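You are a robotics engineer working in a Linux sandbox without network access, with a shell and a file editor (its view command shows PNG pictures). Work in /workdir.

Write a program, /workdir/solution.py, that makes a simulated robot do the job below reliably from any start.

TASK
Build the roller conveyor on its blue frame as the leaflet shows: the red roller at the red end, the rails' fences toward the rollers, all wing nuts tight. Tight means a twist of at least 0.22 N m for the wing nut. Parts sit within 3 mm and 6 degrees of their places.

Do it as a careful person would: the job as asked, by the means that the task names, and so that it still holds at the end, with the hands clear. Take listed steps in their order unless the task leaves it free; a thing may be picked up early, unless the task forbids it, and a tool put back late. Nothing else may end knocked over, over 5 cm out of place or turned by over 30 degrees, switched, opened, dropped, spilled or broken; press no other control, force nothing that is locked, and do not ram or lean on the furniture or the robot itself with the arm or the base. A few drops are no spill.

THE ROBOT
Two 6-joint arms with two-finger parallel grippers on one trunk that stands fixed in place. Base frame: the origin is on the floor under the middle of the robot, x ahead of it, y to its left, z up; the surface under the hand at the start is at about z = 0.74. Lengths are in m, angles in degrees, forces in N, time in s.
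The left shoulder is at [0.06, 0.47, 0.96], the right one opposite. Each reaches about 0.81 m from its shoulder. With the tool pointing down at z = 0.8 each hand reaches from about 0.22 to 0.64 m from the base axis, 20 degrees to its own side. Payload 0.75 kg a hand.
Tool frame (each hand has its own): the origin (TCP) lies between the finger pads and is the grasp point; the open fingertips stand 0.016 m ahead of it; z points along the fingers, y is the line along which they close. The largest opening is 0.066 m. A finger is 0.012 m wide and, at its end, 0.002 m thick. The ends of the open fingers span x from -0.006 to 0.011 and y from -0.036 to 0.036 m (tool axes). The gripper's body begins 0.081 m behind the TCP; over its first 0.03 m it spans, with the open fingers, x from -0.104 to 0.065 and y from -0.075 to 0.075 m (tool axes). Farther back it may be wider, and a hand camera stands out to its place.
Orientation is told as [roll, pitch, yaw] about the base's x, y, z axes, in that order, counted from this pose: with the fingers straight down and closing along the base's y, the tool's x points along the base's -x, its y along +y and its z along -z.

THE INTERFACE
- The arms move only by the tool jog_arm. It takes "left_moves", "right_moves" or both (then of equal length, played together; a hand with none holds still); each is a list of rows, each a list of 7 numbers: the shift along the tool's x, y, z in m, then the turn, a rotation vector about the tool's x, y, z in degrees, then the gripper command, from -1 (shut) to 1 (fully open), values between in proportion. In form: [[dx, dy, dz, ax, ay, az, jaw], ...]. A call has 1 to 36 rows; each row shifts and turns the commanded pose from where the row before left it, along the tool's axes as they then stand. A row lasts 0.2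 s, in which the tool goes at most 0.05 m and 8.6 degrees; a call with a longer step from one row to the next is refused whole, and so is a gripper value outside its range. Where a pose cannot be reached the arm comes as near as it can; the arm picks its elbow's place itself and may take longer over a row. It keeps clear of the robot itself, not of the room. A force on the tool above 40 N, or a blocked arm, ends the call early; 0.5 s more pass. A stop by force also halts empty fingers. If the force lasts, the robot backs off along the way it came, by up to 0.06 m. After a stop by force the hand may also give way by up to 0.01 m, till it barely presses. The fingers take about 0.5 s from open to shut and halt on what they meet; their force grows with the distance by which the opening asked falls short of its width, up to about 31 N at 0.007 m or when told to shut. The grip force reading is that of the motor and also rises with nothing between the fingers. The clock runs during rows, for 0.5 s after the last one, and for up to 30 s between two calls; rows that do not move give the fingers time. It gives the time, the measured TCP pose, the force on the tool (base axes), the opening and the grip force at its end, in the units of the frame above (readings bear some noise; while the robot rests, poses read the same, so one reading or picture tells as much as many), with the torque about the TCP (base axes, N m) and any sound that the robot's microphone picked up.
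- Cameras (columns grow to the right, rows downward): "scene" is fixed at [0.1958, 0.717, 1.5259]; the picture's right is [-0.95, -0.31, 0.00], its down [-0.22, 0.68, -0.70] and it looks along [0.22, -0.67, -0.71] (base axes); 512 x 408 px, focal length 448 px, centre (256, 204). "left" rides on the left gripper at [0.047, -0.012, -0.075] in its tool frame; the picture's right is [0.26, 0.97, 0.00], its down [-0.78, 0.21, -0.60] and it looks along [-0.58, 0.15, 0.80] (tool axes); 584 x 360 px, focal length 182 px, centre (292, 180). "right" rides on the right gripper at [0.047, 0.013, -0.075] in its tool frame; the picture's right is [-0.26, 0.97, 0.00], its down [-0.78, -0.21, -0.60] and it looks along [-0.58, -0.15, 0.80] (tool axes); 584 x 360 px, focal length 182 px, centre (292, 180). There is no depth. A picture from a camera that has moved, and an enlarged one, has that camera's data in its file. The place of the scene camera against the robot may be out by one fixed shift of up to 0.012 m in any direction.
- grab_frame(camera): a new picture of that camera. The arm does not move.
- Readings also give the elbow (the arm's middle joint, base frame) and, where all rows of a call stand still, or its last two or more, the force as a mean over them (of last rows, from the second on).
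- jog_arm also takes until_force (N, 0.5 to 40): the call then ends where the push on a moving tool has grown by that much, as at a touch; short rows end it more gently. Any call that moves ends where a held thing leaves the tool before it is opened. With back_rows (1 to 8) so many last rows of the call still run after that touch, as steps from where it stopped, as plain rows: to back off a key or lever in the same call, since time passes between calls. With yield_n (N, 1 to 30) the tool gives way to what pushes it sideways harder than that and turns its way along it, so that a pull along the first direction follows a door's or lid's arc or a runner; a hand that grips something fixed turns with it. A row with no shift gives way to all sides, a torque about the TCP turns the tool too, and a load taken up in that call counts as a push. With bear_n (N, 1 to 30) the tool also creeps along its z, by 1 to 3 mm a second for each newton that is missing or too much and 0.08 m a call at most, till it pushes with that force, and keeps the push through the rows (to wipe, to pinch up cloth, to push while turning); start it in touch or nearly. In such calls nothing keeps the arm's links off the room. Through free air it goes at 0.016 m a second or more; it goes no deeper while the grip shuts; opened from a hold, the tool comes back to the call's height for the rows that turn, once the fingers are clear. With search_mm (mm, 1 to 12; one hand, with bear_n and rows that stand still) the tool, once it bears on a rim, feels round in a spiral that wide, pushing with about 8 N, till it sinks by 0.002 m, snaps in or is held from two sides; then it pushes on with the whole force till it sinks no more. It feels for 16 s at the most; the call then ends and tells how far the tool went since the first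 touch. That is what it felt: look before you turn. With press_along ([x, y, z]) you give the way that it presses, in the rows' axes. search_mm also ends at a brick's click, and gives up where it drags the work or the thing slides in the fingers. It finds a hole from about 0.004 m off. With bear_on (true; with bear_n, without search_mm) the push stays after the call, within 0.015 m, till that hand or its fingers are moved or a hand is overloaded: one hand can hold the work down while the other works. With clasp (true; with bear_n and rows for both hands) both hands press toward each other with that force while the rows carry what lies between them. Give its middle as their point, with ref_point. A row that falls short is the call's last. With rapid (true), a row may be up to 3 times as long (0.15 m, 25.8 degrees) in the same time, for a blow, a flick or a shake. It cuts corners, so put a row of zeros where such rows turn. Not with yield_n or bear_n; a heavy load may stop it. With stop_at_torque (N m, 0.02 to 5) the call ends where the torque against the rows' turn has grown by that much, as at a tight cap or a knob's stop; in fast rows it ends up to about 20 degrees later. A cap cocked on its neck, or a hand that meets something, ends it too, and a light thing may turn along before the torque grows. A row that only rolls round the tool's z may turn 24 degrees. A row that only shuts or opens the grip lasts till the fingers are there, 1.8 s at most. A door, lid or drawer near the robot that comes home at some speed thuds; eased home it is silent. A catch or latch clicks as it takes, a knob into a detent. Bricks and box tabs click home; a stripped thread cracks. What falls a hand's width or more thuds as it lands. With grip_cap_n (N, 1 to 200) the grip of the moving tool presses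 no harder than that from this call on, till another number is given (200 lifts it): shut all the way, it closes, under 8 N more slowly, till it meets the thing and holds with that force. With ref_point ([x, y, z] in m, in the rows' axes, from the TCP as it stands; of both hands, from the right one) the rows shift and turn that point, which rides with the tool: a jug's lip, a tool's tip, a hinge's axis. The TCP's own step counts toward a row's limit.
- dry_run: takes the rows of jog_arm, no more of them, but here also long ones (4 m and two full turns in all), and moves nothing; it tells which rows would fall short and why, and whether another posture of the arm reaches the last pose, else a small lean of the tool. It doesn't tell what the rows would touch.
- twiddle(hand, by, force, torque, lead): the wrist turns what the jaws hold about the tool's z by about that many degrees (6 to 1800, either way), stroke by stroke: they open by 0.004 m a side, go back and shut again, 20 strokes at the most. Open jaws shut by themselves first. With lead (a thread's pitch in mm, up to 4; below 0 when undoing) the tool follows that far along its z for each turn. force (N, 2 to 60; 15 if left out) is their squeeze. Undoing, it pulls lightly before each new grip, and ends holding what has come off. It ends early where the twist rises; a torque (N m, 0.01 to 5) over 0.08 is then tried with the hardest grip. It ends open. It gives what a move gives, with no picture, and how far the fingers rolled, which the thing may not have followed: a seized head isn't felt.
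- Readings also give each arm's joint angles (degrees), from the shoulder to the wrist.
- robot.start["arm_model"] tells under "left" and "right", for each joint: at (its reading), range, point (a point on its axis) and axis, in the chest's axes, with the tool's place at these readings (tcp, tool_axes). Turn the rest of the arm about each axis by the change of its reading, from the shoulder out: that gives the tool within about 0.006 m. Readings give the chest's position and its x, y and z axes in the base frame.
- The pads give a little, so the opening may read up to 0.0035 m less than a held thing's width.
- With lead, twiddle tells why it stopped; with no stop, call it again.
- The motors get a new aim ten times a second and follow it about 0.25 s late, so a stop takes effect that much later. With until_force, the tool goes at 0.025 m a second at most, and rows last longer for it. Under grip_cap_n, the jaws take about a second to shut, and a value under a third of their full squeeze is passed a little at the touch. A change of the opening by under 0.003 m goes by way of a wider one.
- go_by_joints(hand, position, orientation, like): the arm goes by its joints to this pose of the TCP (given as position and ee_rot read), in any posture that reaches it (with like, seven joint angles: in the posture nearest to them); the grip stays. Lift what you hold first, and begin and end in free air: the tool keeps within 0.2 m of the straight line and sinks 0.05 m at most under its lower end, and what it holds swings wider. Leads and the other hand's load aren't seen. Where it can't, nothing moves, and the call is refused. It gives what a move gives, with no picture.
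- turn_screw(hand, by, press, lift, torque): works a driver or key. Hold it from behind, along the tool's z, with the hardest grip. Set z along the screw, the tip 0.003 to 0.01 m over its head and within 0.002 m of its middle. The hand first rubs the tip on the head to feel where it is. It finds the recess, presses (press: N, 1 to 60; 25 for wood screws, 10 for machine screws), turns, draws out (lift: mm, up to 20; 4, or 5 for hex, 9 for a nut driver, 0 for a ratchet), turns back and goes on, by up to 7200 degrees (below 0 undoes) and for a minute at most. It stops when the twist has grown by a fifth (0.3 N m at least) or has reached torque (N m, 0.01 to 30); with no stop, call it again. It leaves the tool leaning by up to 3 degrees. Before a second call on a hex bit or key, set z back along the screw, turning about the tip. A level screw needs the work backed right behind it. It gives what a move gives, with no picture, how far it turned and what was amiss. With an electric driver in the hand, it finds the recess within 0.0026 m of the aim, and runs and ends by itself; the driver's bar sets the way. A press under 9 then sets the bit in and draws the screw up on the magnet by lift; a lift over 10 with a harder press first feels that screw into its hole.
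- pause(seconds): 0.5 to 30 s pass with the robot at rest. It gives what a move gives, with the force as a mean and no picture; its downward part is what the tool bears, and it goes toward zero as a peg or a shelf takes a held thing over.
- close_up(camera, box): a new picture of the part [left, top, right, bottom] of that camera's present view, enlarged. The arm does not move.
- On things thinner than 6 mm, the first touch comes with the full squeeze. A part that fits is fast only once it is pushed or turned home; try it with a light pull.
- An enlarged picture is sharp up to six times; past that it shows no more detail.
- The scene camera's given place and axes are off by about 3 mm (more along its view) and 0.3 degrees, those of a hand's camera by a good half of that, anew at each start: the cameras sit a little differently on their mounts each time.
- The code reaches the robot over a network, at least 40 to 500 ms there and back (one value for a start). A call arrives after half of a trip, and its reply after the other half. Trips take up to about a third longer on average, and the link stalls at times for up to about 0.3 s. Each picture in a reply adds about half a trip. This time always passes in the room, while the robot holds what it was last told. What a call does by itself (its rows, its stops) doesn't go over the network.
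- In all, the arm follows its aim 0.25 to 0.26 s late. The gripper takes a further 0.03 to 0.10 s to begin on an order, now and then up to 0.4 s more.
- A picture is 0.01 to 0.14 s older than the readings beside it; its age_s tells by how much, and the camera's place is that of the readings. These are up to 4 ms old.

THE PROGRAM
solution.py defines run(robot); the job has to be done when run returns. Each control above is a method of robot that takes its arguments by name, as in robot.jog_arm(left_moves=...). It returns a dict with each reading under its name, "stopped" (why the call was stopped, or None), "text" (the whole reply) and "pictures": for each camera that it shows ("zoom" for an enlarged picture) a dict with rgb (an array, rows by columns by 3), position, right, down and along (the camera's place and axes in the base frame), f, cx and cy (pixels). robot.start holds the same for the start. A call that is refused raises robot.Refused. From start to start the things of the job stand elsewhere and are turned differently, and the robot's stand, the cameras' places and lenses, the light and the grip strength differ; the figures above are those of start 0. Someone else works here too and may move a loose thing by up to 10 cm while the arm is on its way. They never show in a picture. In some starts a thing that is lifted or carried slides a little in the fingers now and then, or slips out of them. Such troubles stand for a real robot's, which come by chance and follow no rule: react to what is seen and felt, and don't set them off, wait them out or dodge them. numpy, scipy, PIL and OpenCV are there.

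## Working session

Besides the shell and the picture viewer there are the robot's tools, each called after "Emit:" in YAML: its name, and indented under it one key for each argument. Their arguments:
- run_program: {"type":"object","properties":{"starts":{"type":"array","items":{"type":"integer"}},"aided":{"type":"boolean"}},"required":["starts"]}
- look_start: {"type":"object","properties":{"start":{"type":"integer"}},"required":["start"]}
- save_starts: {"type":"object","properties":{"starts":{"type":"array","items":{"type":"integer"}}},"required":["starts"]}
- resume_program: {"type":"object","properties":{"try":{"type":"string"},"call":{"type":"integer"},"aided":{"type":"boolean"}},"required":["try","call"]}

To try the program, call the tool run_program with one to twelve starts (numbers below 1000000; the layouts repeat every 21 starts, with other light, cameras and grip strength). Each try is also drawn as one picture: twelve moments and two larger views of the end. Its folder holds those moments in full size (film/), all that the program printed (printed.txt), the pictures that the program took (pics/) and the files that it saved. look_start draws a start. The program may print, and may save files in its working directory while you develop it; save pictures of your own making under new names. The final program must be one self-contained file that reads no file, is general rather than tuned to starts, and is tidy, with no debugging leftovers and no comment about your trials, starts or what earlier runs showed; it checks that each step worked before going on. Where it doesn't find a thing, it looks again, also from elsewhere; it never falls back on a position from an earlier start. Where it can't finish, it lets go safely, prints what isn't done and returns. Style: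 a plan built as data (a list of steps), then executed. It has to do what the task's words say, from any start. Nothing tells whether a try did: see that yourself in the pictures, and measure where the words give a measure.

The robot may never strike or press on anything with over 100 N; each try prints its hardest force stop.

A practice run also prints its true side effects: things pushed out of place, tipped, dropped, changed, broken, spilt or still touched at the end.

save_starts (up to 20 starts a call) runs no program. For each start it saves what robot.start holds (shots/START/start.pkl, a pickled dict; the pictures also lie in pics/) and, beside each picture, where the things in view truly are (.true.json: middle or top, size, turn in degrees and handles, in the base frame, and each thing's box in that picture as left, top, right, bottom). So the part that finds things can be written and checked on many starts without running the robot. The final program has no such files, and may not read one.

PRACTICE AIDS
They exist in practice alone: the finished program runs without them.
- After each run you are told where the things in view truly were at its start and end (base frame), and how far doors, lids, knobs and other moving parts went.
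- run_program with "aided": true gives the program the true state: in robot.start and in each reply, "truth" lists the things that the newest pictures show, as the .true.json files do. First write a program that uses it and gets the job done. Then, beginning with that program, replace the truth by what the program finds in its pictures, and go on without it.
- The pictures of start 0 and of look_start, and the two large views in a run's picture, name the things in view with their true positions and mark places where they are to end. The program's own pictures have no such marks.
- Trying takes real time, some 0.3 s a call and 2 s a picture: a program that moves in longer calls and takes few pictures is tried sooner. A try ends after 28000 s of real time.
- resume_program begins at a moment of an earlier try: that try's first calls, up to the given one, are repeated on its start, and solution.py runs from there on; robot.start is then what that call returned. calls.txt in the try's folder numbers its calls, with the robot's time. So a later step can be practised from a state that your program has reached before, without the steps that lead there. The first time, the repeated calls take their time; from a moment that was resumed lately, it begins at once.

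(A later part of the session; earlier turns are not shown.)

```bash
cd /workdir && cat src/i_*.py
```

```text
# ---------------------------------------------------------------- handling

EMPTY = 1.0
HOVER = 42.0
LIGHT_PUSH, LIGHT_LIFT = 9.0, 3.0  # N
SLIDE_IN_HAND = np.array([0.4, 0.15, 0.4, 0.6, 1.2, 0.6])
NUT_PITCH, PAST_WINGS = 1.5, 46.0
TIGHT = 0.48  # N m as read; the reading holds up to about 0.15 N m of the joints' own friction


class Handler(Planner):
    """Picks things up, sets them down and fits them."""

    def lose(self, thing):
        thing.known = False
        raise Trouble(f"the {thing.kind.name} is not where it was thought to be")

    def reach_round(self, thing, leg, opening):
        """Brings the open fingers round a thing."""
        arm = leg.arm
        self.travel(arm, raised(thing.world() @ leg.hold, HOVER), opening)
        if not self.look(arm, thing):
            self.lose(thing)
        arm.settle(raised(thing.world() @ leg.hold, HOVER), FINGERTIP, (2.5, 2.5, 15))
        arm.line(raised(thing.world() @ leg.hold, 1))
        self.look(arm, thing, 0)
        arm.settle(thing.world() @ leg.hold, FINGERTIP, (1, 1, 1.5))

    def close_on(self, thing, leg):
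        if not leg.arm:
            raise Trouble(f"the {thing.kind.name} cannot be gripped")
        self.reach_round(thing, leg, leg.grip.span + FINGER_ROOM)
        leg.arm.grip(0)
        LOG(1, 'gripped', leg.arm.opening, leg.arm.reply[leg.arm.name + '_finger_force'])  #DEV
        if not max(EMPTY, leg.grip.width - 3.5) < leg.arm.opening < leg.grip.span + 1.5:
            leg.arm.release(leg.grip.span + FINGER_ROOM)
            self.lose(thing)

    def see_hold(self, arm, thing):
        """Sees how the thing lies in the fingers now."""
        if arm.opening < EMPTY:
            raise Trouble(f"the {thing.kind.name} has slipped out")
        return self.look(arm, thing, SLIDE_IN_HAND, 8 * SLIDE_IN_HAND)

    def check_hold(self, arm, thing):
        if not self.see_hold(arm, thing):
            raise Trouble(f"the {thing.kind.name} is not seen in the fingers")

    def pick(self, thing, leg):
        LOG(0, 'pick', thing.kind.name, thing.world()[:3, 3].round(), leg.arm and (leg.arm.name + ' cost %.2f lean %.0f w %.0f to %s' % (leg.cost, np.arccos(-(thing.world() @ leg.hold)[2, 2]) / DEG, leg.grip.width, leg.goal[:3, 3].round())))  #DEV
        self.close_on(thing, leg)
        thing.origin = thing.world()
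        thing.hand_over(leg.arm.tool, inv(leg.hold), (1, 0, 1, 0, 1, 0), (0.6, 0.4, 1, 2, 3, 1.5))
        self.belief.blur(thing, variances((0, 0, 0, 0, 0, leg.grip.spin)))
        leg.arm.line(raised(leg.arm.tool.world(), 30))
        self.see_hold(leg.arm, thing)

    def let_go(self, arm, thing, parent, ideal, free, spread):
        thing.hand_over(parent, ideal, free, spread)
        arm.release(arm.opening + FINGER_ROOM)
        arm.line(raised(arm.tool.world(), HOVER))
        if not self.look(arm, thing):
            self.lose(thing)

    def set_down(self, arm, thing, goal):
        self.travel(arm, raised(goal @ inv(thing.T), 35))
        self.see_hold(arm, thing)
        arm.line(raised(goal @ inv(thing.T), 3))
        arm.inch(UP * (goal[2, 3] - thing.world()[2, 3] - 2.5), touching=True)
        self.let_go(arm, thing, None, goal, (1, 1, 0, 0, 0, 1), on_table(1.5, 2))

    def shift(self, thing, leg):
        self.pick(thing, leg)
        self.set_down(leg.arm, thing, leg.goal)

    def way_in(self, thing, seat):
        """What is left of the held thing's way into a place in the frame, and whether it is as good as there."""
        way = (self.frame.T @ seat - thing.world())[:3, 3]
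        return way, way[2] > -min(4, thing.kind.entry / 2)

    def sink(self, arm, thing, seat):
        """Lowers the held thing with a light push, working it sideways where it catches, till it goes no farther."""
        stalled = 0
        for _ in range(16):
            (x, y, z), home = self.way_in(thing, seat)
            if stalled > (1 if home else 3):
                return
            down = 4 - z if home else np.clip(0.8 * (LIGHT_PUSH - arm.force()[2]), -2, 7)
            arm.inch(np.array([x, y, 0]) * (1 + stalled / 2) - down * UP, touching=True)
            LOG(1, 'down', self.way_in(thing, seat)[0], between(thing.world(), self.frame.T @ seat)[3:] / DEG, arm.force())  #DEV
            stalled = 0 if self.way_in(thing, seat)[0][2] > z + 1 else stalled + 1

    def lower_into(self, arm, thing, seat):
        """Lines the held thing up over a place in the frame and lowers it till it bears there."""
        def goal(height):
            return raised(self.frame.T @ seat, thing.kind.entry + height) @ inv(thing.T)

        self.travel(arm, goal(16))
        for _ in range(5):
            for height, within in ((9, (1.5, 1.5, 4)), (4.5, (0.5, 0.5, 3))):
                self.check_hold(arm, thing)
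                if not self.look(arm, self.frame) and height == 9:
                    arm.line(goal(120))
                    if not self.look(arm, self.frame):
                        self.lose(self.frame)
                    arm.line(goal(height))
                if norm(between(arm.tool.world(), goal(0))[3:]) > 0.7 * DEG:
                    arm.line(goal(height))
                arm.settle(goal(height), thing.T[:3, 3], within)
            self.sink(arm, thing, seat)
            self.check_hold(arm, thing)
            way, home = self.way_in(thing, seat)
            if home:
                return
            LOG(0, 'BLOCKED', way)  #DEV
            arm.line(raised(arm.tool.world(), thing.kind.entry + 9 + way[2]))
        raise Trouble(f"the {thing.kind.name} does not go in")

    def insert(self, thing, leg):
        seat = self.nearest_seat(thing.kind, leg.goal)
        self.lower_into(leg.arm, thing, seat)
        if thing.shape is RED_ROLLER.shape:
            self.work_midway(leg.arm, thing)
        self.let_go(leg.arm, thing, self.frame, seat, (0, 0, 1, 0, 0, 0), (1, 1, 2, 2, 2, 2))
        LOG(0, 'fitted', thing.kind.name, between(seat, thing.T) / [1, 1, 1, DEG, DEG, DEG])  #DEV
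        if not self.confirm_seat(thing):
            self.lose(thing)

    def work_midway(self, arm, roller):
        """Works the gripped roller along its axle till it lies midway between its bushes."""
        in_hand = (inv(arm.tool.world()) @ roller.world())[:3, 3]
        arm.inch(UP, touching=True)
        for _ in range(12):
            off = apply(inv(self.frame.T) @ arm.tool.world(), in_hand)[0]
            LOG(1, 'centre', apply(inv(self.frame.T) @ arm.tool.world(), in_hand), arm.force())  #DEV
            if abs(off) < 0.8:
                return
            arm.shift_aim([-1.5 * np.sign(off) * self.frame.T[:3, 0]])

    def off_centre(self, roller):
        """Looks from above how far a fitted roller has wandered along its axle."""
        arm = self.nearest_arm(roller.world()[:2, 3])
        self.view(arm, roller.world()[:2, 3], 240)
        if not self.look(arm, self.frame):
            self.lose(self.frame)
        if not self.look(arm, roller, (2, 0.2, 0.2, 0, 0, 0), *PART_DOUBTS):
            raise Trouble(f"the {roller.kind.name} is not seen in its place")
        LOG(0, 'off', roller.kind.name, roller.T[:3, 3])  #DEV
        return abs(roller.T[0, 3])

    def start_nut(self, nut, leg):
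        """Sets the held nut on its stud, turns it onto the thread and tries it with a light pull."""
        arm, top = leg.arm, self.nearest_seat(NUT, leg.goal)
        top = raised(top, STUD_TOP - NUT.entry - NUT_Z)
        self.lower_into(arm, nut, top @ rz(arm.solve(self.frame.T @ top @ inv(nut.T))[5] + 145 * DEG))
        arm.roll(290 * DEG)
        self.check_hold(arm, nut)
        height = nut.world()[2, 3]
        arm.inch(3 * UP, touching=True)
        LOG(0, 'started', (inv(self.frame.T) @ nut.world() - top)[:3, 3], 'rose', nut.world()[2, 3] - height, arm.reply[arm.name + '_ft_force'], 'in tool', nut.T[:3, 3])  #DEV
        if nut.world()[2, 3] > max(height + 1.5, top[2, 3] + 1):
            raise Trouble("the wing nut has not taken the thread")
        nut.hand_over(self.frame, top, (0, 0, 1, 0, 0, 1), (0.1, 0.1, 1, 0.5, 0.5, 6))
        arm.release(PAST_WINGS)

    def tighten(self, nut):
        """Runs a nut down by half turns, with the fingers on its hub between the wings, and pulls it tight."""
        def grips_of(arm):
            holds = [twin @ NUT_GRIP.T for twin in NUT.twins]
            return min(holds, key=lambda hold: abs(arm.solve(nut.world() @ hold)[5] + 70 * DEG))

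        arm = min(self.arms, key=lambda arm: arm.strain(nut.world() @ grips_of(arm)) - 2 * (arm in self.out))
        if norm(arm.tool.world()[:3, 3] - nut.world()[:3, 3]) > 30:
            self.reach_round(nut, Leg(0, arm, NUT_GRIP, grips_of(arm)), PAST_WINGS)
        for stroke in range(36):
            arm.roll(arm.solve(nut.world() @ grips_of(arm))[5] - arm.q[5], 23)
            self.see_nut(arm, nut, stroke % 3 == 0)
            arm.settle(nut.world() @ grips_of(arm), FINGERTIP * UP, (1.1, 1.1, 1.5))
            arm.grip(0)
            if not 12 < arm.opening < 19:
                arm.release(PAST_WINGS)
                self.lose(nut)
            before = arm.q[5]
            tight = arm.roll(min(np.pi, 150 * DEG - before), stop_at_torque=0.2) and self.pull_tight(arm)
            nut.T = raised(nut.T, (before - arm.q[5]) / (2 * np.pi) * NUT_PITCH) @ rz(before - arm.q[5] + 15 * DEG * tight)
            LOG(1, 'stroke', nut.T[2, 3], arm.twist(), arm.opening, arm.reply[arm.name + '_ft_force'])  #DEV
            arm.release(PAST_WINGS)
            if tight:
                self.see_nut(arm, nut, True)
                arm.line(raised(arm.tool.world(), HOVER))
                LOG(0, 'tight', stroke, nut.T[2, 3])  #DEV
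                if nut.T[2, 3] < NUT_Z + 2.7:
                    return
                raise Trouble("the wing nut is stiff before it is down")
        raise Trouble("the wing nut does not get tight")

    def see_nut(self, arm, nut, with_frame):
        """Sees how far the nut has got, and where the frame has crept to meanwhile."""
        self.frame.loosen(on_table(1.5, 0.4))
        if with_frame:
            self.look(arm, self.frame)
        if not self.look(arm, nut, (0.1, 0.1, 0.5, 0, 0, 6), (2, 2, 2, 0, 0, 25)):
            self.lose(nut)

    def pull_tight(self, arm):
        """Turns on in small steps; tells whether the twist has stood above the mark twice running."""
        twists = [0]
        for _ in range(16):
            if min(twists[-2:]) > TIGHT or arm.q[5] > JOINT_MAX[5]:
                break
            arm.roll((0.7 if twists[-1] > TIGHT else 2.5) * DEG)
            twists.append(arm.twist())
        LOG(0, 'twists', np.array(twists))  #DEV
        return min(twists[-2:]) > TIGHT

    def slide_frame(self, distance):
        """Walks the frame over the table along its own x. Each hand takes an end, and the one that is behind pulls,
        giving way to whatever pushes it sideways or up."""
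        frame, starts = self.frame, {}
        legs, way = [self.handhold(arm, distance) for arm in self.arms], frame.T[:3, 0] * np.sign(distance)
        LOG(0, 'slide', distance, [(leg.cost, leg.arm and (frame.T @ leg.hold)[:3, [0, 2]].T.ravel()) for leg in legs])  #DEV

        def gone(arm):
            return apply(arm.tool.world(), FINGERTIP) - starts[arm]

        try:
            for leg in sorted(legs, key=lambda leg: leg.arm not in self.out):
                self.close_on(frame, leg)
                starts[leg.arm], self.out = apply(leg.arm.tool.world(), FINGERTIP), []
            for _ in range(int(abs(distance) / 2) + 30):
                arm = min(starts, key=lambda arm: gone(arm) @ way)
                if gone(arm) @ way > abs(distance) - 3:
                    break
                push = arm.force() + LIGHT_LIFT * UP
                step = way * min(gone(arm) @ way + 7, abs(distance) + 1) - gone(arm) + 0.35 * (push - push @ way * way)
                arm.shift_aim([step / 2, step])
                LOG(1, 'slid', arm.name, gone(arm), arm.force(), arm.opening)  #DEV
            else:
                raise Trouble("the frame does not slide")
        finally:
            self.out = list(self.arms)
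            for arm in starts:
                frame.put(None, pose(*gone(arm)[:2] / 2) @ frame.T, on_table(3, 2))
                arm.release(arm.opening + FINGER_ROOM)
            for arm in starts:
                arm.line(raised(arm.tool.world(), 60))
        self.overview(arm)
        if not frame.known:
            self.lose(frame)
        LOG(0, 'frame at', between(pose(), frame.T) / [1, 1, 1, DEG, DEG, DEG])  #DEV

    def empty_hands(self):
        """Puts what is held back where it came from."""
        for arm, thing in product(self.arms, self.known()):
            if thing.parent is arm.tool and arm.opening < EMPTY:
                thing.put(None, thing.world(), 0)
                thing.known = False
                arm.grip(FINGER_ROOM)
            elif thing.parent is arm.tool:
                self.set_down(arm, thing, thing.origin)
```

```bash
cd /workdir && cat src/j_*.py; cat dev/ed.py dev/whole.py
```

```text
# ---------------------------------------------------------------- the job

RELAY_COST = 1.3


class Builder(Handler):
    """The steps of the job."""

    def slide_clear(self, distance, moves):
        if moves is None:
            raise Trouble("the frame's way cannot be cleared")
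        for thing, spot in moves:
            self.shift(thing, self.route(thing, [spot]))
        if distance:
            self.slide_frame(distance)

    def draw_near(self, seats, later=()):
        """Slides the frame toward the robot till these seats and the parts behind it are in reach, and, if that is
        cheap, the later seats too."""
        distances = np.arange(0, -201, -8)

        def strain(seat):
            places = [self.frame.T @ pose(x=x + 6 * (x < 0)) @ seat.T for x in distances]
            holds = [grip.T for grip in seat.kind.grips if grip.fitting]
            return np.min([self.strains(arm, places, seat.kind.twins, holds) for arm in self.arms], (0, 2, 3))

        def worst(group):
            return np.max([strain(seat) for seat in group], 0, initial=0)

        def hemmed_in(thing):
            around = [np.vstack([self.leaflet, apply(self.frame.T @ pose(x=x + 12 * (x < 0)), FRAME.shape.outposts)]) for x in distances]
            return [min([8] + [leg.cost for leg in self.holds(thing, thing.T, obstacles, False)]) for obstacles in around]

        def with_clearing(k):
            moves = self.clearing(distances[k])
            return Leg() if moves is None else (costs[k] + 0.15 * len(moves), (distances[k], moves))
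        costs = worst(seats) + np.minimum(worst(later), 0.8) - distances / 400 + 0.4 * (distances < 0)
        for thing in self.lying_in(self.zone((FRAME_HALF_X, 400), FRAME_HALF_Y + 30)):
            costs += hemmed_in(thing)
        choice = cheapest(costs, with_clearing)[1]
        if choice is None:
            raise Trouble("the frame cannot be brought within reach")
        LOG(0, 'draw', choice[0], 'strain', worst(seats)[distances == choice[0]], (worst(later) + 0 * distances)[distances == choice[0]], [(t.kind.name, t.T[:2, 3].round(), T[:2, 3].round()) for t, T in choice[1]])  #DEV
        self.slide_clear(*choice)

    def loose(self, kind):
        return [thing for thing in self.known() if thing.kind is kind and not thing.parent]

    def ready(self, seat):
        """Brings the handiest loose part for a seat to where one hand can take it and fit it."""
        for _ in range(5):
            goal = self.frame.T @ seat.T
            inside = [thing for thing in self.lying_in(self.zone(about(0, FRAME_HALF_X), FRAME_HALF_Y)) if thing.kind is seat.kind]
            legs = {thing: self.route(thing, [goal], fitting=True) for thing in inside or self.loose(seat.kind)}
            thing = min(legs, key=lambda thing: (legs[thing].cost, norm(thing.T[:3, 3] - goal[:3, 3])))
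            onward = self.holds(thing, goal, self.obstacles(thing), True)
            leg = self.relay(thing, onward) if legs[thing].cost > RELAY_COST else Leg()
            if legs[thing].cost < leg.cost + RELAY_COST:
                return thing, legs[thing]
            if onward and not leg.arm:
                leg = self.park(thing)
            if leg.arm:
                self.shift(thing, leg)
            else:
                self.draw_near([seat])
        raise Trouble(f"no {seat.kind.name} can be brought to its place")

    def pass_over(self, thing, arm):
        """Gets a part to where that arm can take it for fitting, out of the frame's way if there is room."""
        lane = self.zone((-400, FRAME_HALF_X), FRAME_HALF_Y + 6)
        onward = [Leg(0, arm, grip, grip.T) for grip in thing.kind.grips if grip.fitting]
        for _ in range(5):
            at_hand = any(leg.arm is arm for leg in self.holds(thing, thing.T, self.obstacles(thing), True))
            aside = thing not in self.lying_in(lane)
            leg = Leg() if at_hand and aside else self.relay(thing, onward, lane)
            if at_hand and not leg.arm:
                return
            if aside and leg.cost > 2 * RELAY_COST:
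                leg = self.relay(thing, onward)
            self.shift(thing, leg if leg.arm else self.park(thing))
        raise Trouble(f"the {thing.kind.name} cannot be passed to the {arm.name} hand")

    def share_out(self):
        """Passes parts from hand to hand while the frame's inside, which both hands reach, is still free."""
        right, left = self.arms
        for nut in sorted(self.loose(NUT), key=lambda nut: norm(nut.T[:2, 3] - right.shoulder[:2]))[len(RED_END_NUTS):]:
            self.pass_over(nut, left)
        for roller in self.loose(RED_ROLLER):
            if self.route(roller, [self.frame.T @ RED_SEAT.T], fitting=True).cost > 2.5 + self.variety:
                self.pass_over(roller, right)
        self.slide_clear(0, self.clearing(0))

    def fit(self, seat):
        if not self.occupant(seat):
            thing, leg = self.ready(seat)
            self.pick(thing, leg)
            SAVE(self, 'held')  #DEV
            (self.start_nut if seat.kind is NUT else self.insert)(thing, leg)

    def fasten(self, seat):
        self.fit(seat)
        self.tighten(self.occupant(seat))

    def push_back(self):
        for _ in range(3):
            distance = apply(inv(self.frame.T), self.home)[0]
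            if distance < 30:
                return
            self.slide_clear(distance - 15, self.clearing(distance - 15))
        raise Trouble("the frame is not back in its place")

    def centre(self, seat):
        roller = self.occupant(seat)
        if not self.holds(roller, roller.world(), self.obstacles(roller), True):
            self.draw_near([seat])
        leg = min([Leg()] + self.holds(roller, roller.world(), self.obstacles(roller), True), key=lambda leg: leg.cost)
        self.close_on(roller, leg)
        try:
            self.work_midway(leg.arm, roller)
        finally:
            leg.arm.release(leg.arm.opening + FINGER_ROOM)
        roller.T = pose(x=-roller.T[0, 3]) @ roller.T

    def centre_rollers(self):
        for _ in range(4):
            strays = [seat for seat in ROLLER_SEATS if self.off_centre(self.occupant(seat)) > 1.3]
            if not strays:
                return
            for seat in strays:
                self.centre(seat)
            self.push_back()
        raise Trouble("a roller does not stay midway between its bushes")

    def stand_clear(self):
        for arm in self.out:
            self.withdraw(arm)

    def carry_out(self, step, attempts):
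        """Tries a step till it works, with more varied grips and places each time. Tells whether it did."""
        for attempt in range(attempts):
            self.variety = 0.5 * max(0, attempt - 1)
            LOG(0, 'STEP', [s is step for s in PLAN + WIND_UP].index(True), step.text, attempt)  #DEV
            try:
                if attempt:
                    self.empty_hands()
                    if self.frame.known:
                        self.overview(self.out[0])
                    self.find_all()
                step.action(self, *step.arguments)
                SAVE(self, [s is step for s in PLAN + WIND_UP].index(True))  #DEV
                return True
            except (Trouble, self.robot.Refused) as trouble:
                print(f"Trying to {step.text}: {trouble}.")
                LOG(0, 'TROUBLE', trouble)  #DEV
        return False


Step = namedtuple("Step", "text action arguments", defaults=[()])
PLAN = [
    Step("find the frame and the parts", Builder.survey),
    Step("bring the frame within reach", Builder.draw_near, (SEATS[:-4], SEATS[-4:])),
    *[Step("set a saddle bush into its notch", Builder.fit, [seat]) for seat in BUSH_SEATS],
    Step("lay the other parts ready for the hands that will fit them", Builder.share_out),
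    *[Step("lay a steel roller into its bushes", Builder.fit, [seat]) for seat in STEEL_SEATS],
    Step("lay the red roller in at the red end", Builder.fit, [RED_SEAT]),
    *[Step("put a guide rail over its studs", Builder.fit, [seat]) for seat in RAIL_SEATS],
    Step("bring the blue end within reach", Builder.draw_near, [BLUE_END_NUTS]),
    *[Step("screw a wing nut tight at the blue end", Builder.fasten, [seat]) for seat in BLUE_END_NUTS],
    Step("bring the red end within reach", Builder.draw_near, [RED_END_NUTS]),
    *[Step("screw a wing nut tight at the red end", Builder.fasten, [seat]) for seat in RED_END_NUTS],
    Step("slide the conveyor back to where the frame stood", Builder.push_back),
    Step("centre the rollers between their bushes", Builder.centre_rollers),
    Step("take the hands away", Builder.stand_clear),
]
WIND_UP = [Step("put down what is held", Builder.empty_hands), PLAN[-3], PLAN[-1]]
ATTEMPTS = 8


def run(robot):
    builder = Builder(robot)
    for done, step in enumerate(PLAN):
        if not builder.carry_out(step, ATTEMPTS):
            for last in WIND_UP:
                builder.carry_out(last, 1)
            print("Not done: " + "; ".join(rest.text for rest in PLAN[done:-3] or [step]) + ".")
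            return
    print("The conveyor is built.")
def sub(f,*pairs):
    import glob
    f=glob.glob('/workdir/src/'+f+'_*.py')[0] if len(f)==1 else f
    s=open(f).read()
    for a,b in zip(pairs[::2],pairs[1::2]):
        assert a in s,(f,a);s=s.replace(a,b)
    open(f,'w').write(s)
def span(f,a,b,new):
    import glob
    f=glob.glob('/workdir/src/'+f+'_*.py')[0]
    s=open(f).read();i=s.index(a);j=s.index(b,i+1) if b else len(s)
    open(f,'w').write(s[:i]+new+s[j:])
import os;os.environ['OMP_NUM_THREADS']=os.environ['OPENBLAS_NUM_THREADS']='1'
import sys;sys.path.insert(0,'/workdir/dev')
from harness import *
def run(robot):
    steps(Builder(begin(robot)))
```

```bash
cd /workdir && cat src/b_*.py src/d_*.py
```

```text
# ---------------------------------------------------------------- the kit

# T: the tool's pose in the part's axes; width: of the part between the shut fingers; span: what the open fingers
# must clear; cost: how much less sure this grip is; fitting: whether the part can be put into the conveyor with it;
# spin: by how many degrees the part may turn about its own z as the fingers shut.
Grip = namedtuple("Grip", "T width span cost fitting spin")

# colour: what to search the pictures for; rests: how it can lie, the usual way first;
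# twins: the turns that leave it looking the same; entry: how far it sinks after it first meets the frame.
Kind = namedtuple("Kind", "name shape colour rests twins grips entry")

# A part's place in the conveyor, in the frame's axes.
Seat = namedtuple("Seat", "kind T")

BUSH_Z, ROLLER_Z, NUT_Z = 32.0, 49.4, FRAME_TOP + RAIL_THICKNESS
TILTS = list(range(-50, 51, 5))
ALL_ROUND = TILTS + [side * tilt for side in BOTH for tilt in (65, 80, 90, 105, 125, 135, 155)] + [180]


def grips(point, depth, yaws, width, tilts=TILTS, fitting=-1, cost=0.0, span=0.0, spin=0.0):
    """Grips with the fingertips that deep past a point, tilted about the line along which the fingers close."""
    return [Grip(pose(*point) @ rz(yaw * DEG) @ ry(np.pi + tilt * DEG) @ pose(*(depth * UP - FINGERTIP)),
                 width, max(width, span), cost, abs(tilt) <= fitting, spin) for yaw in yaws for tilt in tilts]


def frame_grips(end, fenced):
    """Grips that keep the hand over one half of the frame: on the near post, or on the near rail's fence."""
    point, width = ((10.5 - STUD_X, end * 95, FRAME_TOP + 12), 3) if fenced else ((-STUD_X, end * STUD_Y, 38), 23.3)
    return [grip for grip in grips(point, 0, (-90, 90), width)
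            if end * grip.T[1, 2] < 0.01 and (end * apply(grip.T, PALM.corners)[:, 1]).min() > 22]


def lying(shape, turn):
    return raised(turn, -apply(turn, shape.corners)[:, 2].min())


def kinds():
    half_turns, far = [pose(), rz(np.pi)], [tilt for tilt in TILTS if abs(tilt) >= 30]
    frame, bush, roller, rail, nut = frame_shape(), bush_shape(), roller_shape(), rail_shape(), nut_shape()
    yield Kind("frame", frame, "blue", [pose()], [pose()], [], 0)
    yield Kind("saddle bush", bush, "grey",
               [lying(bush, turn) for turn in (pose(), rx(np.pi / 2), ry(np.pi / 2), rx(np.pi))], half_turns,
               grips((0, 0, 12.5), 3.5, [0], 14.1, ALL_ROUND, fitting=35)
               + grips((0, 0, 14), 2.5, [90], 25.8, ALL_ROUND, cost=0.2)
               + grips((0, 0, 19), 1, (-25, 0, 25), 14.1, far, cost=1.5, span=24, spin=12)
               + grips((0, 0, 19), 1, (70, 90, 110), 25.8, far, cost=1.5, span=30, spin=10), FRAME_TOP - BUSH_Z)
    for name, colour in (("steel roller", "grey"), ("red roller", "red")):
        yield Kind(name, roller, colour, [pose(z=35), pose(z=20)],
                   [turn @ rx(spin * DEG) for turn in half_turns for spin in range(-15, 16, 5)],
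                   grips((0, 0, 0), 8, [0], 40, fitting=30), FRAME_TOP + 4 - ROLLER_Z)
    yield Kind("guide rail", rail, "yellow", [pose(), lying(rail, rx(-np.pi / 2))], [pose()],
               grips((0, 10.5, 12), 0, (0, 180), 3, fitting=35), STUD_TOP - FRAME_TOP)
    on_side = [rx(np.pi / 2) @ rz(side * 15 * DEG) for side in BOTH] + [rx(124 * DEG)]
    yield Kind("wing nut", nut, "grey", [lying(nut, turn) for turn in [pose()] + on_side], half_turns,
               [Grip(rz(-14 * DEG) @ pose(z=3 + FINGERTIP[2]) @ ry(np.pi), 16, 16, 0, True, 5)]
               + grips((0, 0, 6.5), 2.5, (-14, 14), 16, cost=0.1, spin=5)
               + grips((0, 0, 13.4), 5, [90], 38, cost=0.6, spin=3)
               + grips((0, 0, 6.5), 2.5, (-38, 38), 16, far, cost=1.5, span=27, spin=15)
               + grips((0, 0, 11), 0, (75, 90, 105), 37, ALL_ROUND, cost=2, span=39, spin=8), 3.5)


FRAME, BUSH, STEEL_ROLLER, RED_ROLLER, RAIL, NUT = kinds()
NUT_GRIP = NUT.grips[0]

BUSH_SEATS = [Seat(BUSH, pose(side * NOTCH_X, y, BUSH_Z) @ rz(np.pi / 2)) for y in NOTCH_YS for side in BOTH]
STEEL_SEATS = [Seat(STEEL_ROLLER, pose(0, y, ROLLER_Z)) for y in NOTCH_YS[1:]]
RED_SEAT = Seat(RED_ROLLER, pose(0, NOTCH_YS[0], ROLLER_Z))
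RAIL_SEATS = [Seat(RAIL, pose(-side * STUD_X, 0, FRAME_TOP) @ rz(-side * np.pi / 2)) for side in BOTH]
RED_END_NUTS, BLUE_END_NUTS = ([Seat(NUT, pose(-side * STUD_X, end * STUD_Y, NUT_Z)) for side in BOTH] for end in BOTH)
ROLLER_SEATS = [RED_SEAT] + STEEL_SEATS
SEATS = BUSH_SEATS + ROLLER_SEATS + RAIL_SEATS + BLUE_END_NUTS + RED_END_NUTS
KIT = [FRAME] + [RAIL] * 2 + [RED_ROLLER] + [STEEL_ROLLER] * 3 + [BUSH] * 8 + [NUT] * 4


def seated(kind, T, seat):
    """Whether a part at T sits in that place. A nut may be anywhere on its stud, and a roller turned about its axle."""
    T = inv(seat) @ T
    if kind is NUT:
        return norm(T[:2, 3]) < 8 and abs(T[2, 3]) < STUD_TOP - NUT_Z and T[2, 2] > 0.99
    upright = T[2, 2] > np.cos(6 * DEG) or kind.shape is RED_ROLLER.shape
    in_line = max((T @ twin)[0, 0] for twin in kind.twins) > np.cos(6 * DEG)
    return norm(T[:3, 3] - 0.7 * UP) < 3 and upright and in_line

# ---------------------------------------------------------------- arms

UPPER_ARM, ELBOW_JOG, FOREARM, HAND = 300.0, 60.0, 300.0, 200.0
JOINT_AXES = (2, 1, 1, 2, 1, 2)
LINKS = (pose(), pose(ELBOW_JOG, 0, UPPER_ARM), pose(z=FOREARM), pose(), pose(), pose(z=HAND))
JOINT_MIN = np.array([-120, -80, 15, -100, 15, -166]) * DEG
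JOINT_MAX = np.array([120, 68, 150, 100, 118, 166]) * DEG
LONGEST_REACH = 600.0
WIDEST = 66.0


def chain(shoulder, q):
    """The tool's pose and each joint's motion about the world's origin."""
    T, motions = pose(*shoulder), np.zeros((6, 6))
    places = np.zeros((6, 3))
    for j, (axis, link) in enumerate(zip(JOINT_AXES, LINKS)):
        places[j], motions[3:, j] = T[:3, 3], T[:3, axis]
        T = T @ pose(turn=np.eye(3)[axis] * q[j]) @ link
    motions[:3] = np.cross(places, motions[3:].T).T
    return T, motions


def joints_for(shoulder, T, longest=605.0):
    """Joint angles for one tool pose or a stack of them, and how far the wrist would be from the shoulder."""
    wrist = T[..., :3, 3] - HAND * T[..., :3, 2] - shoulder
    reach = norm(wrist)
    span, upper = np.clip(reach, 50, longest), np.hypot(UPPER_ARM, ELBOW_JOG)
    slope, waist = np.arccos(wrist[..., 2] / reach), np.arctan2(wrist[..., 1], wrist[..., 0])
    lift = slope - np.arccos((upper ** 2 + span ** 2 - FOREARM ** 2) / (2 * upper * span))
    lift = lift - np.arctan2(ELBOW_JOG, UPPER_ARM)
    pitch = slope + np.arccos((FOREARM ** 2 + span ** 2 - upper ** 2) / (2 * FOREARM * span))
    R = Rotation.from_euler("ZY", np.stack([waist, pitch], -1)).inv().as_matrix() @ T[..., :3, :3]
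    return np.stack([waist, lift, pitch - lift, np.arctan2(R[..., 1, 2], R[..., 0, 2]),
                     np.arccos(R[..., 2, 2]), np.arctan2(R[..., 2, 1], -R[..., 2, 0])], -1), reach


class Joints(Node):
    """The tool's pose by the joints' readings and their offsets."""

    def __init__(self, belief, shoulder):
        self.shoulder, self.reading, self.offset = shoulder, np.zeros(6), np.zeros(6)
        super().__init__(belief)
        belief.blur(self, np.diag((np.array([1.2, 1, 1, 3.5, 2.5, 3]) * DEG) ** 2))

    def own_motions(self):
        return self.axes

    def nudge(self, by):
        self.offset = self.offset + by
        self.T, self.axes = chain(self.shoulder, self.reading + self.offset)


class Arm:
    """Moves one arm by its joints, leading each by the slack that its friction gives it."""

    WOBBLE = np.array([0.5, 0.5, 0.5, 0.12, 0.12, 0.12])
    SAG = np.array([0, 0.4, 0, 0, 0, 0]) * DEG
    SLACK = np.array([0.3, 0.72, 0.42, 0.1, 0.08, 0.22]) * DEG
    TRIAL_SHIFTS = np.array(list(product(*[np.linspace(-8, 8, 33)] * 3))) * [1, 1, 2.5]

    def __init__(self, robot, belief, name):
        self.robot, self.name = robot, name
        self.side = 1 if name == "left" else -1
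        self.shoulder = np.array([60, 470 * self.side, 960 - TABLE_Z])
        self.joints = Joints(belief, self.shoulder)
        self.tool = Node(belief, self.joints, spread=self.WOBBLE)
        self.fingers = [Node(belief, self.tool, shape=shape) for shape in FINGERS]
        self.read(robot.start)
        picture = robot.start["pictures"][name]
        u, _, vt = np.linalg.svd(np.c_[picture["right"], picture["down"], picture["along"]])
        lens = pose(*(np.array(picture["position"]) * 1000 - TABLE_Z * UP))
        lens[:3, :3] = u @ vt
        self.camera = Node(belief, self.tool, inv(self.tool.world()) @ lens, (2, 2, 2, 0.25, 0.25, 0.25))
        self.whole_view = Picture(picture)
        self.aim, self.jaw = self.joints.reading, WIDEST

    @property
    def q(self):
        return self.joints.reading + self.joints.offset

    def read(self, reply):
        T = pose(*(np.array(reply[self.name + "_position"]) * 1000 - TABLE_Z * UP))
        T[:3, :3] = Rotation.from_euler("xyz", reply[self.name + "_ee_rot"], degrees=True).as_matrix() * [-1, 1, -1]
        reading = joints_for(self.shoulder, T)[0]
        kept = 0.99 * np.exp(-norm(reading - self.joints.reading) / (30 * DEG))
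        self.tool.T = moved(pose(), kept * between(pose(), self.tool.T))
        self.tool.loosen(self.WOBBLE * np.sqrt(1 - kept ** 2), kept)
        self.joints.reading = reading
        self.joints.nudge(0)
        self.reply, self.opening = reply, reply[self.name + "_opening"] * 1000
        for side, finger in zip(BOTH, self.fingers):
            finger.put(self.tool, pose(y=side * self.opening / 2), (0.05, 0.2, 0.05, 0.05, 0.05, 0.05))

    def solve(self, T):
        return joints_for(self.shoulder, T @ inv(self.tool.T), LONGEST_REACH)[0]

    def strain(self, T):
        """How awkward tool poses are for this arm: infinite where it cannot work in them."""
        q, reach = joints_for(self.shoulder, T)
        able = ((q > JOINT_MIN) & (q < JOINT_MAX)).all(-1) & (reach < LONGEST_REACH - 8)
        lean = np.arccos(np.clip(-T[..., 2, 2], -1, 1))
        cost = (lean / (30 * DEG)) ** 2 + ramp(reach, 550, 590) ** 2 + 0.3 * (q[..., 5] / np.pi) ** 2
        return np.where(able, cost, np.inf)

    def send(self, aims, jaw, **options):
        """Plays one row for each aim. Tells why the robot stopped early, if it did."""
        self.jaw = float(np.clip(jaw, 0, WIDEST))
        for first in range(0, len(aims), 36):
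            batch = aims[first:first + 36]
            poses = [chain(self.shoulder, aim)[0] for aim in [self.aim] + batch]
            rows = [(between(at, to) / [1000, 1000, 1000, DEG, DEG, DEG]).tolist() + [2 * self.jaw / WIDEST - 1]
                    for at, to in zip(poses, poses[1:])]
            self.read(self.robot.jog_arm(**{self.name + "_moves": rows}, **options))
            self.aim = batch[-1]
            if self.reply["stopped"]:
                self.aim = self.joints.reading - self.SAG
                return self.reply["stopped"]
        return None

    def take_up_slack(self, went):
        """After a free move, each joint that went somewhere trails its aim by about its whole slack."""
        lead = np.clip(self.aim + self.SAG - self.joints.reading, -self.SLACK, self.SLACK)
        trailing = np.where(abs(went) > 0.12 * DEG, self.SLACK * np.sign(went), lead)
        self.aim = self.joints.reading - self.SAG + 0.6 * lead + 0.4 * trailing

    def glide(self, path, jaw=None, speed=40.0, touching=False):
        """Goes through a list of joint angles, at `speed` mm a row at most."""
        aims, at, aim = [], self.q, self.aim
        for goal in path:
            end = goal - self.joints.offset - self.SAG + self.SLACK * np.clip((goal - at) / (0.2 * DEG), -1, 1)
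            T, axes = chain(self.shoulder, (at + goal) / 2)
            motion = adjoint(inv(T)) @ axes @ (end - aim)
            count = int(max(norm(motion[:3]) / speed, norm(motion[3:]) / (7 * DEG))) + 1
            aims += list(np.linspace(aim, end, count + 1)[1:])
            last, at, aim = at, goal, end
        if len(aims) > 1:
            aims.insert(-1, 0.7 * aims[-1] + 0.3 * aims[-2])
        if self.send(aims + aims[-1:], self.jaw if jaw is None else jaw):
            raise Trouble(f"the {self.name} arm was stopped: {self.reply['stopped']}")
        if not touching:
            self.take_up_slack(self.q - last)

    def shift_aim(self, shifts):
        T = chain(self.shoulder, self.aim)[0]
        if self.send([joints_for(self.shoulder, pose(*by) @ T)[0] for by in shifts + shifts[-1:]], self.jaw):
            raise Trouble(f"the {self.name} arm was stopped: {self.reply['stopped']}")

    def inch(self, by, touching=False):
        """Shifts the tool a little, by the shift of the aim that does it best through the joints' slack.

        Where it may touch, it takes up the slack first, so as to go straight. Against something fixed it presses,
        the harder the longer the shift is.
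        """
        J = adjoint(pose(*-self.joints.T[:3, 3])) @ self.joints.axes
        shifts, before = self.TRIAL_SHIFTS + by, self.q
        lead = self.aim + self.SAG - self.joints.reading + shifts @ np.linalg.inv(J)[:, :3].T
        miss = (lead - np.clip(lead, -self.SLACK, self.SLACK)) @ J[:3].T - by
        best = shifts[(norm(miss * [1, 1, 0.5]) ** 2 + 0.001 * norm(shifts) ** 2).argmin()]
        self.shift_aim([best - rest * by for rest in ((0.9, 0.6, 0.3, 0) if touching else [0])])
        LOG(2, 'inch', by, 'cmd', best, 'went', J[:3] @ (self.q - before), 'F', self.reply[self.name + '_ft_force'])  #DEV
        if not touching:
            self.take_up_slack(self.q - before)

    def line(self, T, jaw=None, **options):
        """Goes straight to a tool pose."""
        start = self.tool.world()
        way = between(start, T)
        count = int(norm(way[:3]) / 12) + 1
        self.glide([self.solve(moved(start, way * (k + 1) / count)) for k in range(count)], jaw, **options)

    def settle(self, T, point, within):
        """Works a point, given in tool axes, to where it would be with the tool at T. Patience widens the tolerance."""
        for patience in (1, 1, 1, 1, 1, 1, 1.2, 1.4, 1.6, 1.8, 2, 2.3, 2.6, 3, 3.5, 4):
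            miss = apply(T, point) - apply(self.tool.world(), point)
            if norm(miss / within) < patience:
                LOG(1, 'settle', patience, miss, between(self.tool.world(), T)[3:] / DEG)  #DEV
                return
            if norm(miss) > 30:
                break
            self.inch(0.85 * miss)
        raise Trouble(f"the {self.name} hand does not get to its place")

    def roll(self, angle, degrees_a_row=15, **options):
        """Turns the last joint alone. Tells whether it was stopped."""
        count = int(abs(angle) / (degrees_a_row * DEG)) + 1
        return bool(self.send(list(np.linspace(self.aim, self.aim + np.eye(6)[5] * angle, count + 1)[1:]), self.jaw, **options))

    def force(self):
        return np.array(self.reply[self.name + "_ft_force"])

    def twist(self):
        """The torque against a clockwise turn of a hand that points down, in N m."""
        return self.reply[self.name + "_moment"][2]

    def grip(self, width):
        self.send([self.aim] * 3, width)

    def release(self, width):
        """Stops pushing and opens the fingers."""
        T, slack = (chain(self.shoulder, q)[0] for q in (self.aim, self.joints.reading - self.SAG))
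        if norm(between(T, slack)[:3]) > 25:
            self.send(list(np.linspace(self.aim, self.joints.reading - self.SAG, 9)), self.jaw)
            T = slack
        T[:3, 3] = slack[:3, 3]
        self.send([joints_for(self.shoulder, T)[0]] * 3, width)
```

```bash
cd /workdir && cat lg.sh tr.sh mkres.sh; cat dev/dry.py; cat dev/harness.py; ls runs | tail -14; ./tr.sh 024_start50 | cut -c1-220 | tail -40
```

```text
#!/bin/sh
# lg.sh RUN first last [regex]
grep -v STATE /workdir/runs/$1/log.txt | awk -v a=${2:-0} -v b=${3:-99999} '$2>=a && $2<=b' | grep -E "^0${4:+|$4}" | grep -v "STEP.* 0$" | sed 's/np.float64//g;s/  */ /g;s/saddle //;s/guide //g;s/wing //g;s/array//g;s/\[ /[/g;s/\. / /g;s/\.\]/]/g'| cut -c3-${W:-150}
#!/bin/sh
# tr.sh RUN [regex] : context of each trouble
./lg.sh $1 0 99999 "see|identify|gripped|stroke" | grep -E -B${B:-3} -A${A:-4} "TROUBLE.*${2:-not where}" | grep -v -E "STEP|see frame" | cut -c1-125
#!/bin/sh
# mkres.sh RUN STATE first last : solution.py resumes from that state
cat > /tmp/res.py <<EOT
import os;os.environ['OMP_NUM_THREADS']=os.environ['OPENBLAS_NUM_THREADS']='1'
import sys;sys.path.insert(0,'/workdir/dev')
from harness import *
def run(robot):
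    begin(robot);steps(restore('/workdir/runs/$1/state_$2.pkl'),$3,$4,${5:-4})
EOT
./snap.sh /tmp/res.py; grep "STATE $2 " runs/$1/log.txt
"""dry.py [-v] N|RUN ... : plans the whole job offline on synthetic layouts"""
import sys;sys.path.insert(0,'/workdir/dev')
from mapview import *
FR=[(511,69),(520,80),(510,80),(520,70),(530,90),(530,-30),(510,-30),(510,-20),(461,170),(510,-40),(520,-40),(510,60),(570,-30),(520,-50),(500,-30),(520,-20),(510,110),(520,110),(510,80),(560,20)]
ims=[]
class Dry(Builder):
    random=np.random.default_rng(0);variety=0
    def centre_rollers(s):s.txt+=' ctr'+str([round(float(min([99]+[l.cost for l in s.holds(r,r.world(),s.obstacles(r),True)])),1) for r in map(s.occupant,ROLLER_SEATS)])
    def pick(s,thing,leg):
        if not leg.arm:raise Trouble('no grip %s %s'%(thing.kind.name,thing.T[:2,3]))
        l=[round(np.arccos(-(thing.T@leg.hold)[2,2])/DEG),round(np.arccos(-(leg.goal@leg.hold)[2,2])/DEG)]
        LOG(0,'pick',thing.kind.name,thing.T[:2,3].round(),leg.arm.name,leg.cost,'lean',l,'w',leg.grip.width,leg.grip.cost,'to',leg.goal[:2,3].round())
        s.txt+=f' {thing.kind.name.split()[-1][:2]}{leg.arm.name[0].upper()}{l[0]}'+(f'/{l[1]}' if l[0]!=l[1] else '')+'!'*(leg.grip.cost>1)
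    def shift(s,thing,leg):s.pick(thing,leg);thing.T=leg.goal;s.txt+='*'
    def insert(s,thing,leg):thing.parent,thing.T=s.frame,inv(s.frame.T)@leg.goal
    start_nut=insert
    def tighten(s,t):pass
    def slide_frame(s,d):
        legs=[s.handhold(a,d) for a in s.arms]
        s.frame.T=s.frame.T@pose(x=d);s.txt+=f' <{d:.0f}'+''.join(f' c{l.cost:.1f}/{np.arccos(-l.hold[2,2])/DEG if l.arm else 99:.0f}' for l in legs)+'>'
        if not s.shown:ims.append(cv2.resize(mapimg(s),None,fx=.55,fy=.55,interpolation=cv2.INTER_AREA));s.shown=1
def synth(n):
    b=restore('/workdir/runs/012_start0/state_survey.pkl');x,y=FR[n];b.frame.T=pose(x,y);rng=np.random.default_rng(n)
    for t in b.things[1:]:t.known=False
    K={'saddle bush':BUSH,'steel roller':STEEL_ROLLER,'brake roller':RED_ROLLER,'guide rail':RAIL,'wing nut':NUT}
    for t in truth(n):
        k=K[t['name']];th=b.missing(k)[0];th.known=True
        th.T=pose(*np.array(t['centre'][:2])*1000)@rz((t['yaw']+(180 if k is RAIL else 90 if 'roller' in k.name else 0))*DEG)@k.rests[0]
    for th in b.missing(RED_ROLLER):
        R=sorted([t for t in b.known() if t.kind is STEEL_ROLLER],key=lambda t:t.T[0,3]);th.T=(R[0].T+R[1].T)/2;th.known=True
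    for th in b.missing(NUT):
        while 1:
            p=np.array([x+rng.uniform(-220,140),y+rng.uniform(-420,-190)])
            if min(t.shape.distance(apply(inv(t.T),[[*p,5]]))[0] for t in b.known())>38:break
        th.T=pose(*p)@rz(rng.uniform(0,3.14));th.known=True
    P=MAP_POINTS-[x,y]
    b.table=np.uint8((P[...,0]>-264)&(P[...,1]>-440)&~((P[...,0]>max([135]+[t.T[0,3]-x+25 for t in b.known() if abs(t.T[1,3]-y)<235]))&(abs(P[...,1])<215)))
    return b
if __name__=='__main__':
  G.level=0 if '-v' in sys.argv else -1
  for r in [a for a in sys.argv[1:] if a!='-v']:
    b=synth(int(r)) if r.isdigit() else restore(f'/workdir/runs/{r}/state_survey.pkl');b.__class__=Dry;b.chart();t=time.time();b.txt='';b.shown=0;b.home=b.frame.T[:3,3]
    try:
        for st in PLAN[1:-1]:getattr(b,st.action.__name__)(*st.arguments)
    except Trouble as e:b.txt+=f' TROUBLE {e}'
    print(r,'%.0fs'%(time.time()-t),b.txt,flush=True)
  if ims:sheet(ims,'/tmp/dry%s.png'%sys.argv[-1],cols=7)
"""dev only: logging hooks, state snapshots"""
import os,sys,pickle,builtins,time,io
import numpy as np,cv2
cv2.setNumThreads(1)
import conv
from conv import *
from rec import Rec
np.set_printoptions(precision=2,suppress=True,linewidth=250)
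class G:rec=None;f=None;level=0
def LOG(level,*a):
    s=' '.join('%.2f'%x if isinstance(x,(float,np.floating)) else str(np.array(x,float)) if isinstance(x,tuple) else str(x) for x in a)
    if G.rec:print(f'{level} {G.rec.n} {G.rec.__dict__.get("clock",0):.0f}s','  '*level+s,file=G.f,flush=True)
    elif level<=G.level:print('  '*level+s)
SHAPES={k.name:k.shape for k in KIT};SHAPES.update(f0=FINGERS[0],f1=FINGERS[1])
def sname(s):return next(k for k,v in SHAPES.items() if v is s)
def NOTE(_kind,**kw):
    if 'blockers' in kw:kw['blockers']=[(sname(s),T) for s,T in kw['blockers']]
    if G.rec:G.rec.put((_kind,G.rec.n,kw,None))
def SEEN(b,arm,node,expected,cov,seen):
    d=between(expected,seen.T);n=sname(node.shape)
    LOG(1,'see',n,'q',float(seen.quality),'sh',float(seen.share),'chi %.0f'%(d@np.linalg.solve(cov,d)),d[:3].round(1),(d[3:]/DEG).round(1))
    NOTE('fit',tag=n,kind=n,T=seen.T,T0=expected,quality=seen.quality,blockers=b.blockers(arm,node,*[t for t in b.known() if t.parent is node]),held=node.parent is arm.tool)
builtins.LOG,builtins.NOTE,builtins.SEEN=LOG,NOTE,SEEN
def ids():return {**{'k'+k.name:k for k in KIT},'kFR':FRAME,**{'s'+k:v for k,v in SHAPES.items()}}
def save(obj,name):
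    rev={id(v):k for k,v in ids().items()}
    class P(pickle.Pickler):
        def persistent_id(s,o):return 'robot' if isinstance(o,Rec) else rev.get(id(o))
    with open(name,'wb') as f:P(f).dump(obj)
def restore(name):
    class U(pickle.Unpickler):
        def persistent_load(s,k):return G.rec if k=='robot' else ids()[k]
    b=U(open(name,'rb')).load();b.fingers=[f for a in b.arms for f in a.fingers];return b
def begin(robot):
    G.rec=Rec(robot);G.f=open('log.txt','w');return G.rec
def SAVE(b,tag):
    if G.rec:save(b,f'state_{tag}.pkl');LOG(0,'STATE',tag,time.strftime('%T'))
builtins.SAVE=SAVE
def SAVE(b,tag):
    if G.rec:save(b,f'state_{tag}.pkl' if tag!='held' else f'state_held{G.rec.n}.pkl');LOG(0,'STATE',tag,time.strftime('%T'))
builtins.SAVE=SAVE
def steps(b,first=0,last=99,attempts=4):
    try:
        for k,step in list(enumerate(PLAN))[first:last]:
            if os.path.exists('/workdir/STOP') or os.path.exists('STOP'):print('stopped at',k);return
            if not b.carry_out(step,attempts):print('gave up at',k,step.text);return
    finally:
        SAVE(b,'end');import resource;r=resource.getrusage(resource.RUSAGE_SELF);print('cpu %.0f s, %.0f MB'%(r.ru_utime,r.ru_maxrss/1024))
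022_start5
023_start1
024_start20
024_start21
024_start23
024_start24
024_start27
024_start28
024_start30
024_start34
024_start35
024_start37
024_start40
024_start50
```

```bash
cd /workdir && ./lg.sh 024_start50 | cut -c1-170 | (head -16; echo ...; tail -22); cat dev/mapview.py; cat dev/rec.py
```

```text
21 47s TROUBLE the frame is not found
21 47s STEP 0 find the frame and the parts 1
316 829s draw -80 strain [0.05] [inf] [('rail', ([319., 111]), ([570., 360]))]
316 829s pick rail [319 111 0] left cost 0.07 lean 0 w 3 to [570 360 0]
335 870s slide -80 [((0.264247294416462), ([-0 , -0.98, -0.18, 0 , 0.18, -0.98])), ((0.06504221920415906), ([0.01, 1 , 0 , 0 , 0 , -1 ]))]
389 948s frame at [370.37 170.74 -0.03 0.28 0.11 -1.66]
389 948s pick bush [463 -175 0] right cost 0.28 lean 10 w 14 to [298 68 32]
419 988s fitted bush [0.18 -0.57 1.53 0.21 -0.18 -0.27]
419 988s pick bush [398 -46 0] left cost 0.89 lean 15 w 14 to [437 63 31]
451 1035s fitted bush [0.88 -0.17 1.78 -0.07 0.18 0.25]
451 1035s pick bush [576 135 0] left cost 1.44 lean 15 w 14 to [300 138 32]
480 1080s fitted bush [0.09 0.2 0.49 0.14 0.29 0.08]
480 1080s pick bush [493 -32 0] right cost 1.19 lean 15 w 26 to [300 -48 0]
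499 1113s pick bush [301 -47 0] left cost 0.14 lean 5 w 14 to [439 134 32]
533 1164s fitted bush [0.69 0.12 1.14 -0.04 0 0.25]
533 1164s pick bush [561 -65 -0] right cost 1.76 lean 20 w 26 to [300 -48 0]
...
import sys;sys.path.insert(0,'/workdir/dev')
from cands import *
def mapimg(b,extra=None):
    im=np.dstack([b.table*120,b.table*90,b.table*50]).astype(np.uint8)
    if extra is not None:im[extra>0]=(60,140,60)
    col={'blue':(60,90,255),'grey':(220,220,220),'red':(255,40,40),'yellow':(255,230,0)}
    for t in b.known():im[footprint([(t.shape,t.world())])>0]=col[t.kind.colour] if t.kind is not NUT else (0,255,255)
    im=cv2.resize(im,None,fx=2,fy=2,interpolation=cv2.INTER_NEAREST)
    for a in b.arms:
        for r in(590,690):cv2.circle(im,tuple(np.int32((a.shoulder[:2]-MAP_CORNER)/CELL*2).tolist()),int(r/CELL*2),(120,120,120))
    return im[30:850,:470]
if __name__=='__main__':
    ims=[]
    for run in sys.argv[2:]:
        b=restore(f'/workdir/runs/{run}/state_{sys.argv[1]}.pkl');ims.append(mapimg(b))
        E=[]
        for t in truth(int(run.split('start')[1])):
            c=np.array(t['centre'])*1000-740*UP;d=[apply(k.world(),k.shape.middle)-c for k in b.known()];d=min(d,key=norm)
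            if norm(d)<25:E.append(d)
        print(run,between(pose(),b.frame.T)/[1,1,1,DEG,DEG,DEG],'err mean',np.mean(E,0),'sd',np.std(E,0),len(E))
    sheet(ims,cols=4)
"""dev only: records calls, replays logs"""
import pickle, glob, os, time, numpy as np
from PIL import Image
class Rec:
    def __init__(s,robot):
        s.robot=robot;s.start=robot.start;s.Refused=robot.Refused;s.n=0;s.f=open('calls.pkl','wb')
        s.put(('start',0,{},robot.start))
    def put(s,e):pickle.dump(e,s.f);s.f.flush()
    def note(s,kind,**kw):s.put((kind,s.n,kw,None))
    def __getattr__(s,name):
        if name.startswith('__'):raise AttributeError(name)
        def call(**kw):
            r=getattr(s.robot,name)(**kw);s.n+=1
            if 'clock' in r:s.clock=r['clock']
            lean={k:v for k,v in r.items() if k!='pictures'}
            lean['pictures']={c:{k:v for k,v in p.items() if k!='rgb'} for c,p in (r.get('pictures') or {}).items()}
            s.put((name,s.n,kw,lean));return r
        return call
def load(run):
    L=[];f=open(f'/workdir/runs/{run}/calls.pkl','rb')
    while 1:
        try:L.append(pickle.load(f))
        except Exception:return L
def rgb(run,n):
    if run not in _idx:
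        fs=sorted(glob.glob(f'/workdir/runs/{run}/pics/*.png'),key=lambda f:int(os.path.basename(f).split('_')[0]))
        ns=[e[1] for e in load(run) if e[0] in('grab_frame','close_up')]
        _idx[run]=dict(zip(ns[::-1],fs[::-1]))
    return np.array(Image.open(_idx[run][n]).convert('RGB'))
_idx={}
def picture(run,e):
    return {**list(e[3]['pictures'].values())[0],'rgb':rgb(run,e[1])}
def sheet(ims,out='/tmp/m.png',cols=3):
    h=max(i.shape[0] for i in ims);w=max(i.shape[1] for i in ims);cols=min(cols,len(ims))
    W=np.zeros((h*-(-len(ims)//cols),w*cols,3),np.uint8)
    for k,im in enumerate(ims):W[k//cols*h:k//cols*h+im.shape[0],k%cols*w:k%cols*w+im.shape[1]]=im
    Image.fromarray(W).save(out)
```

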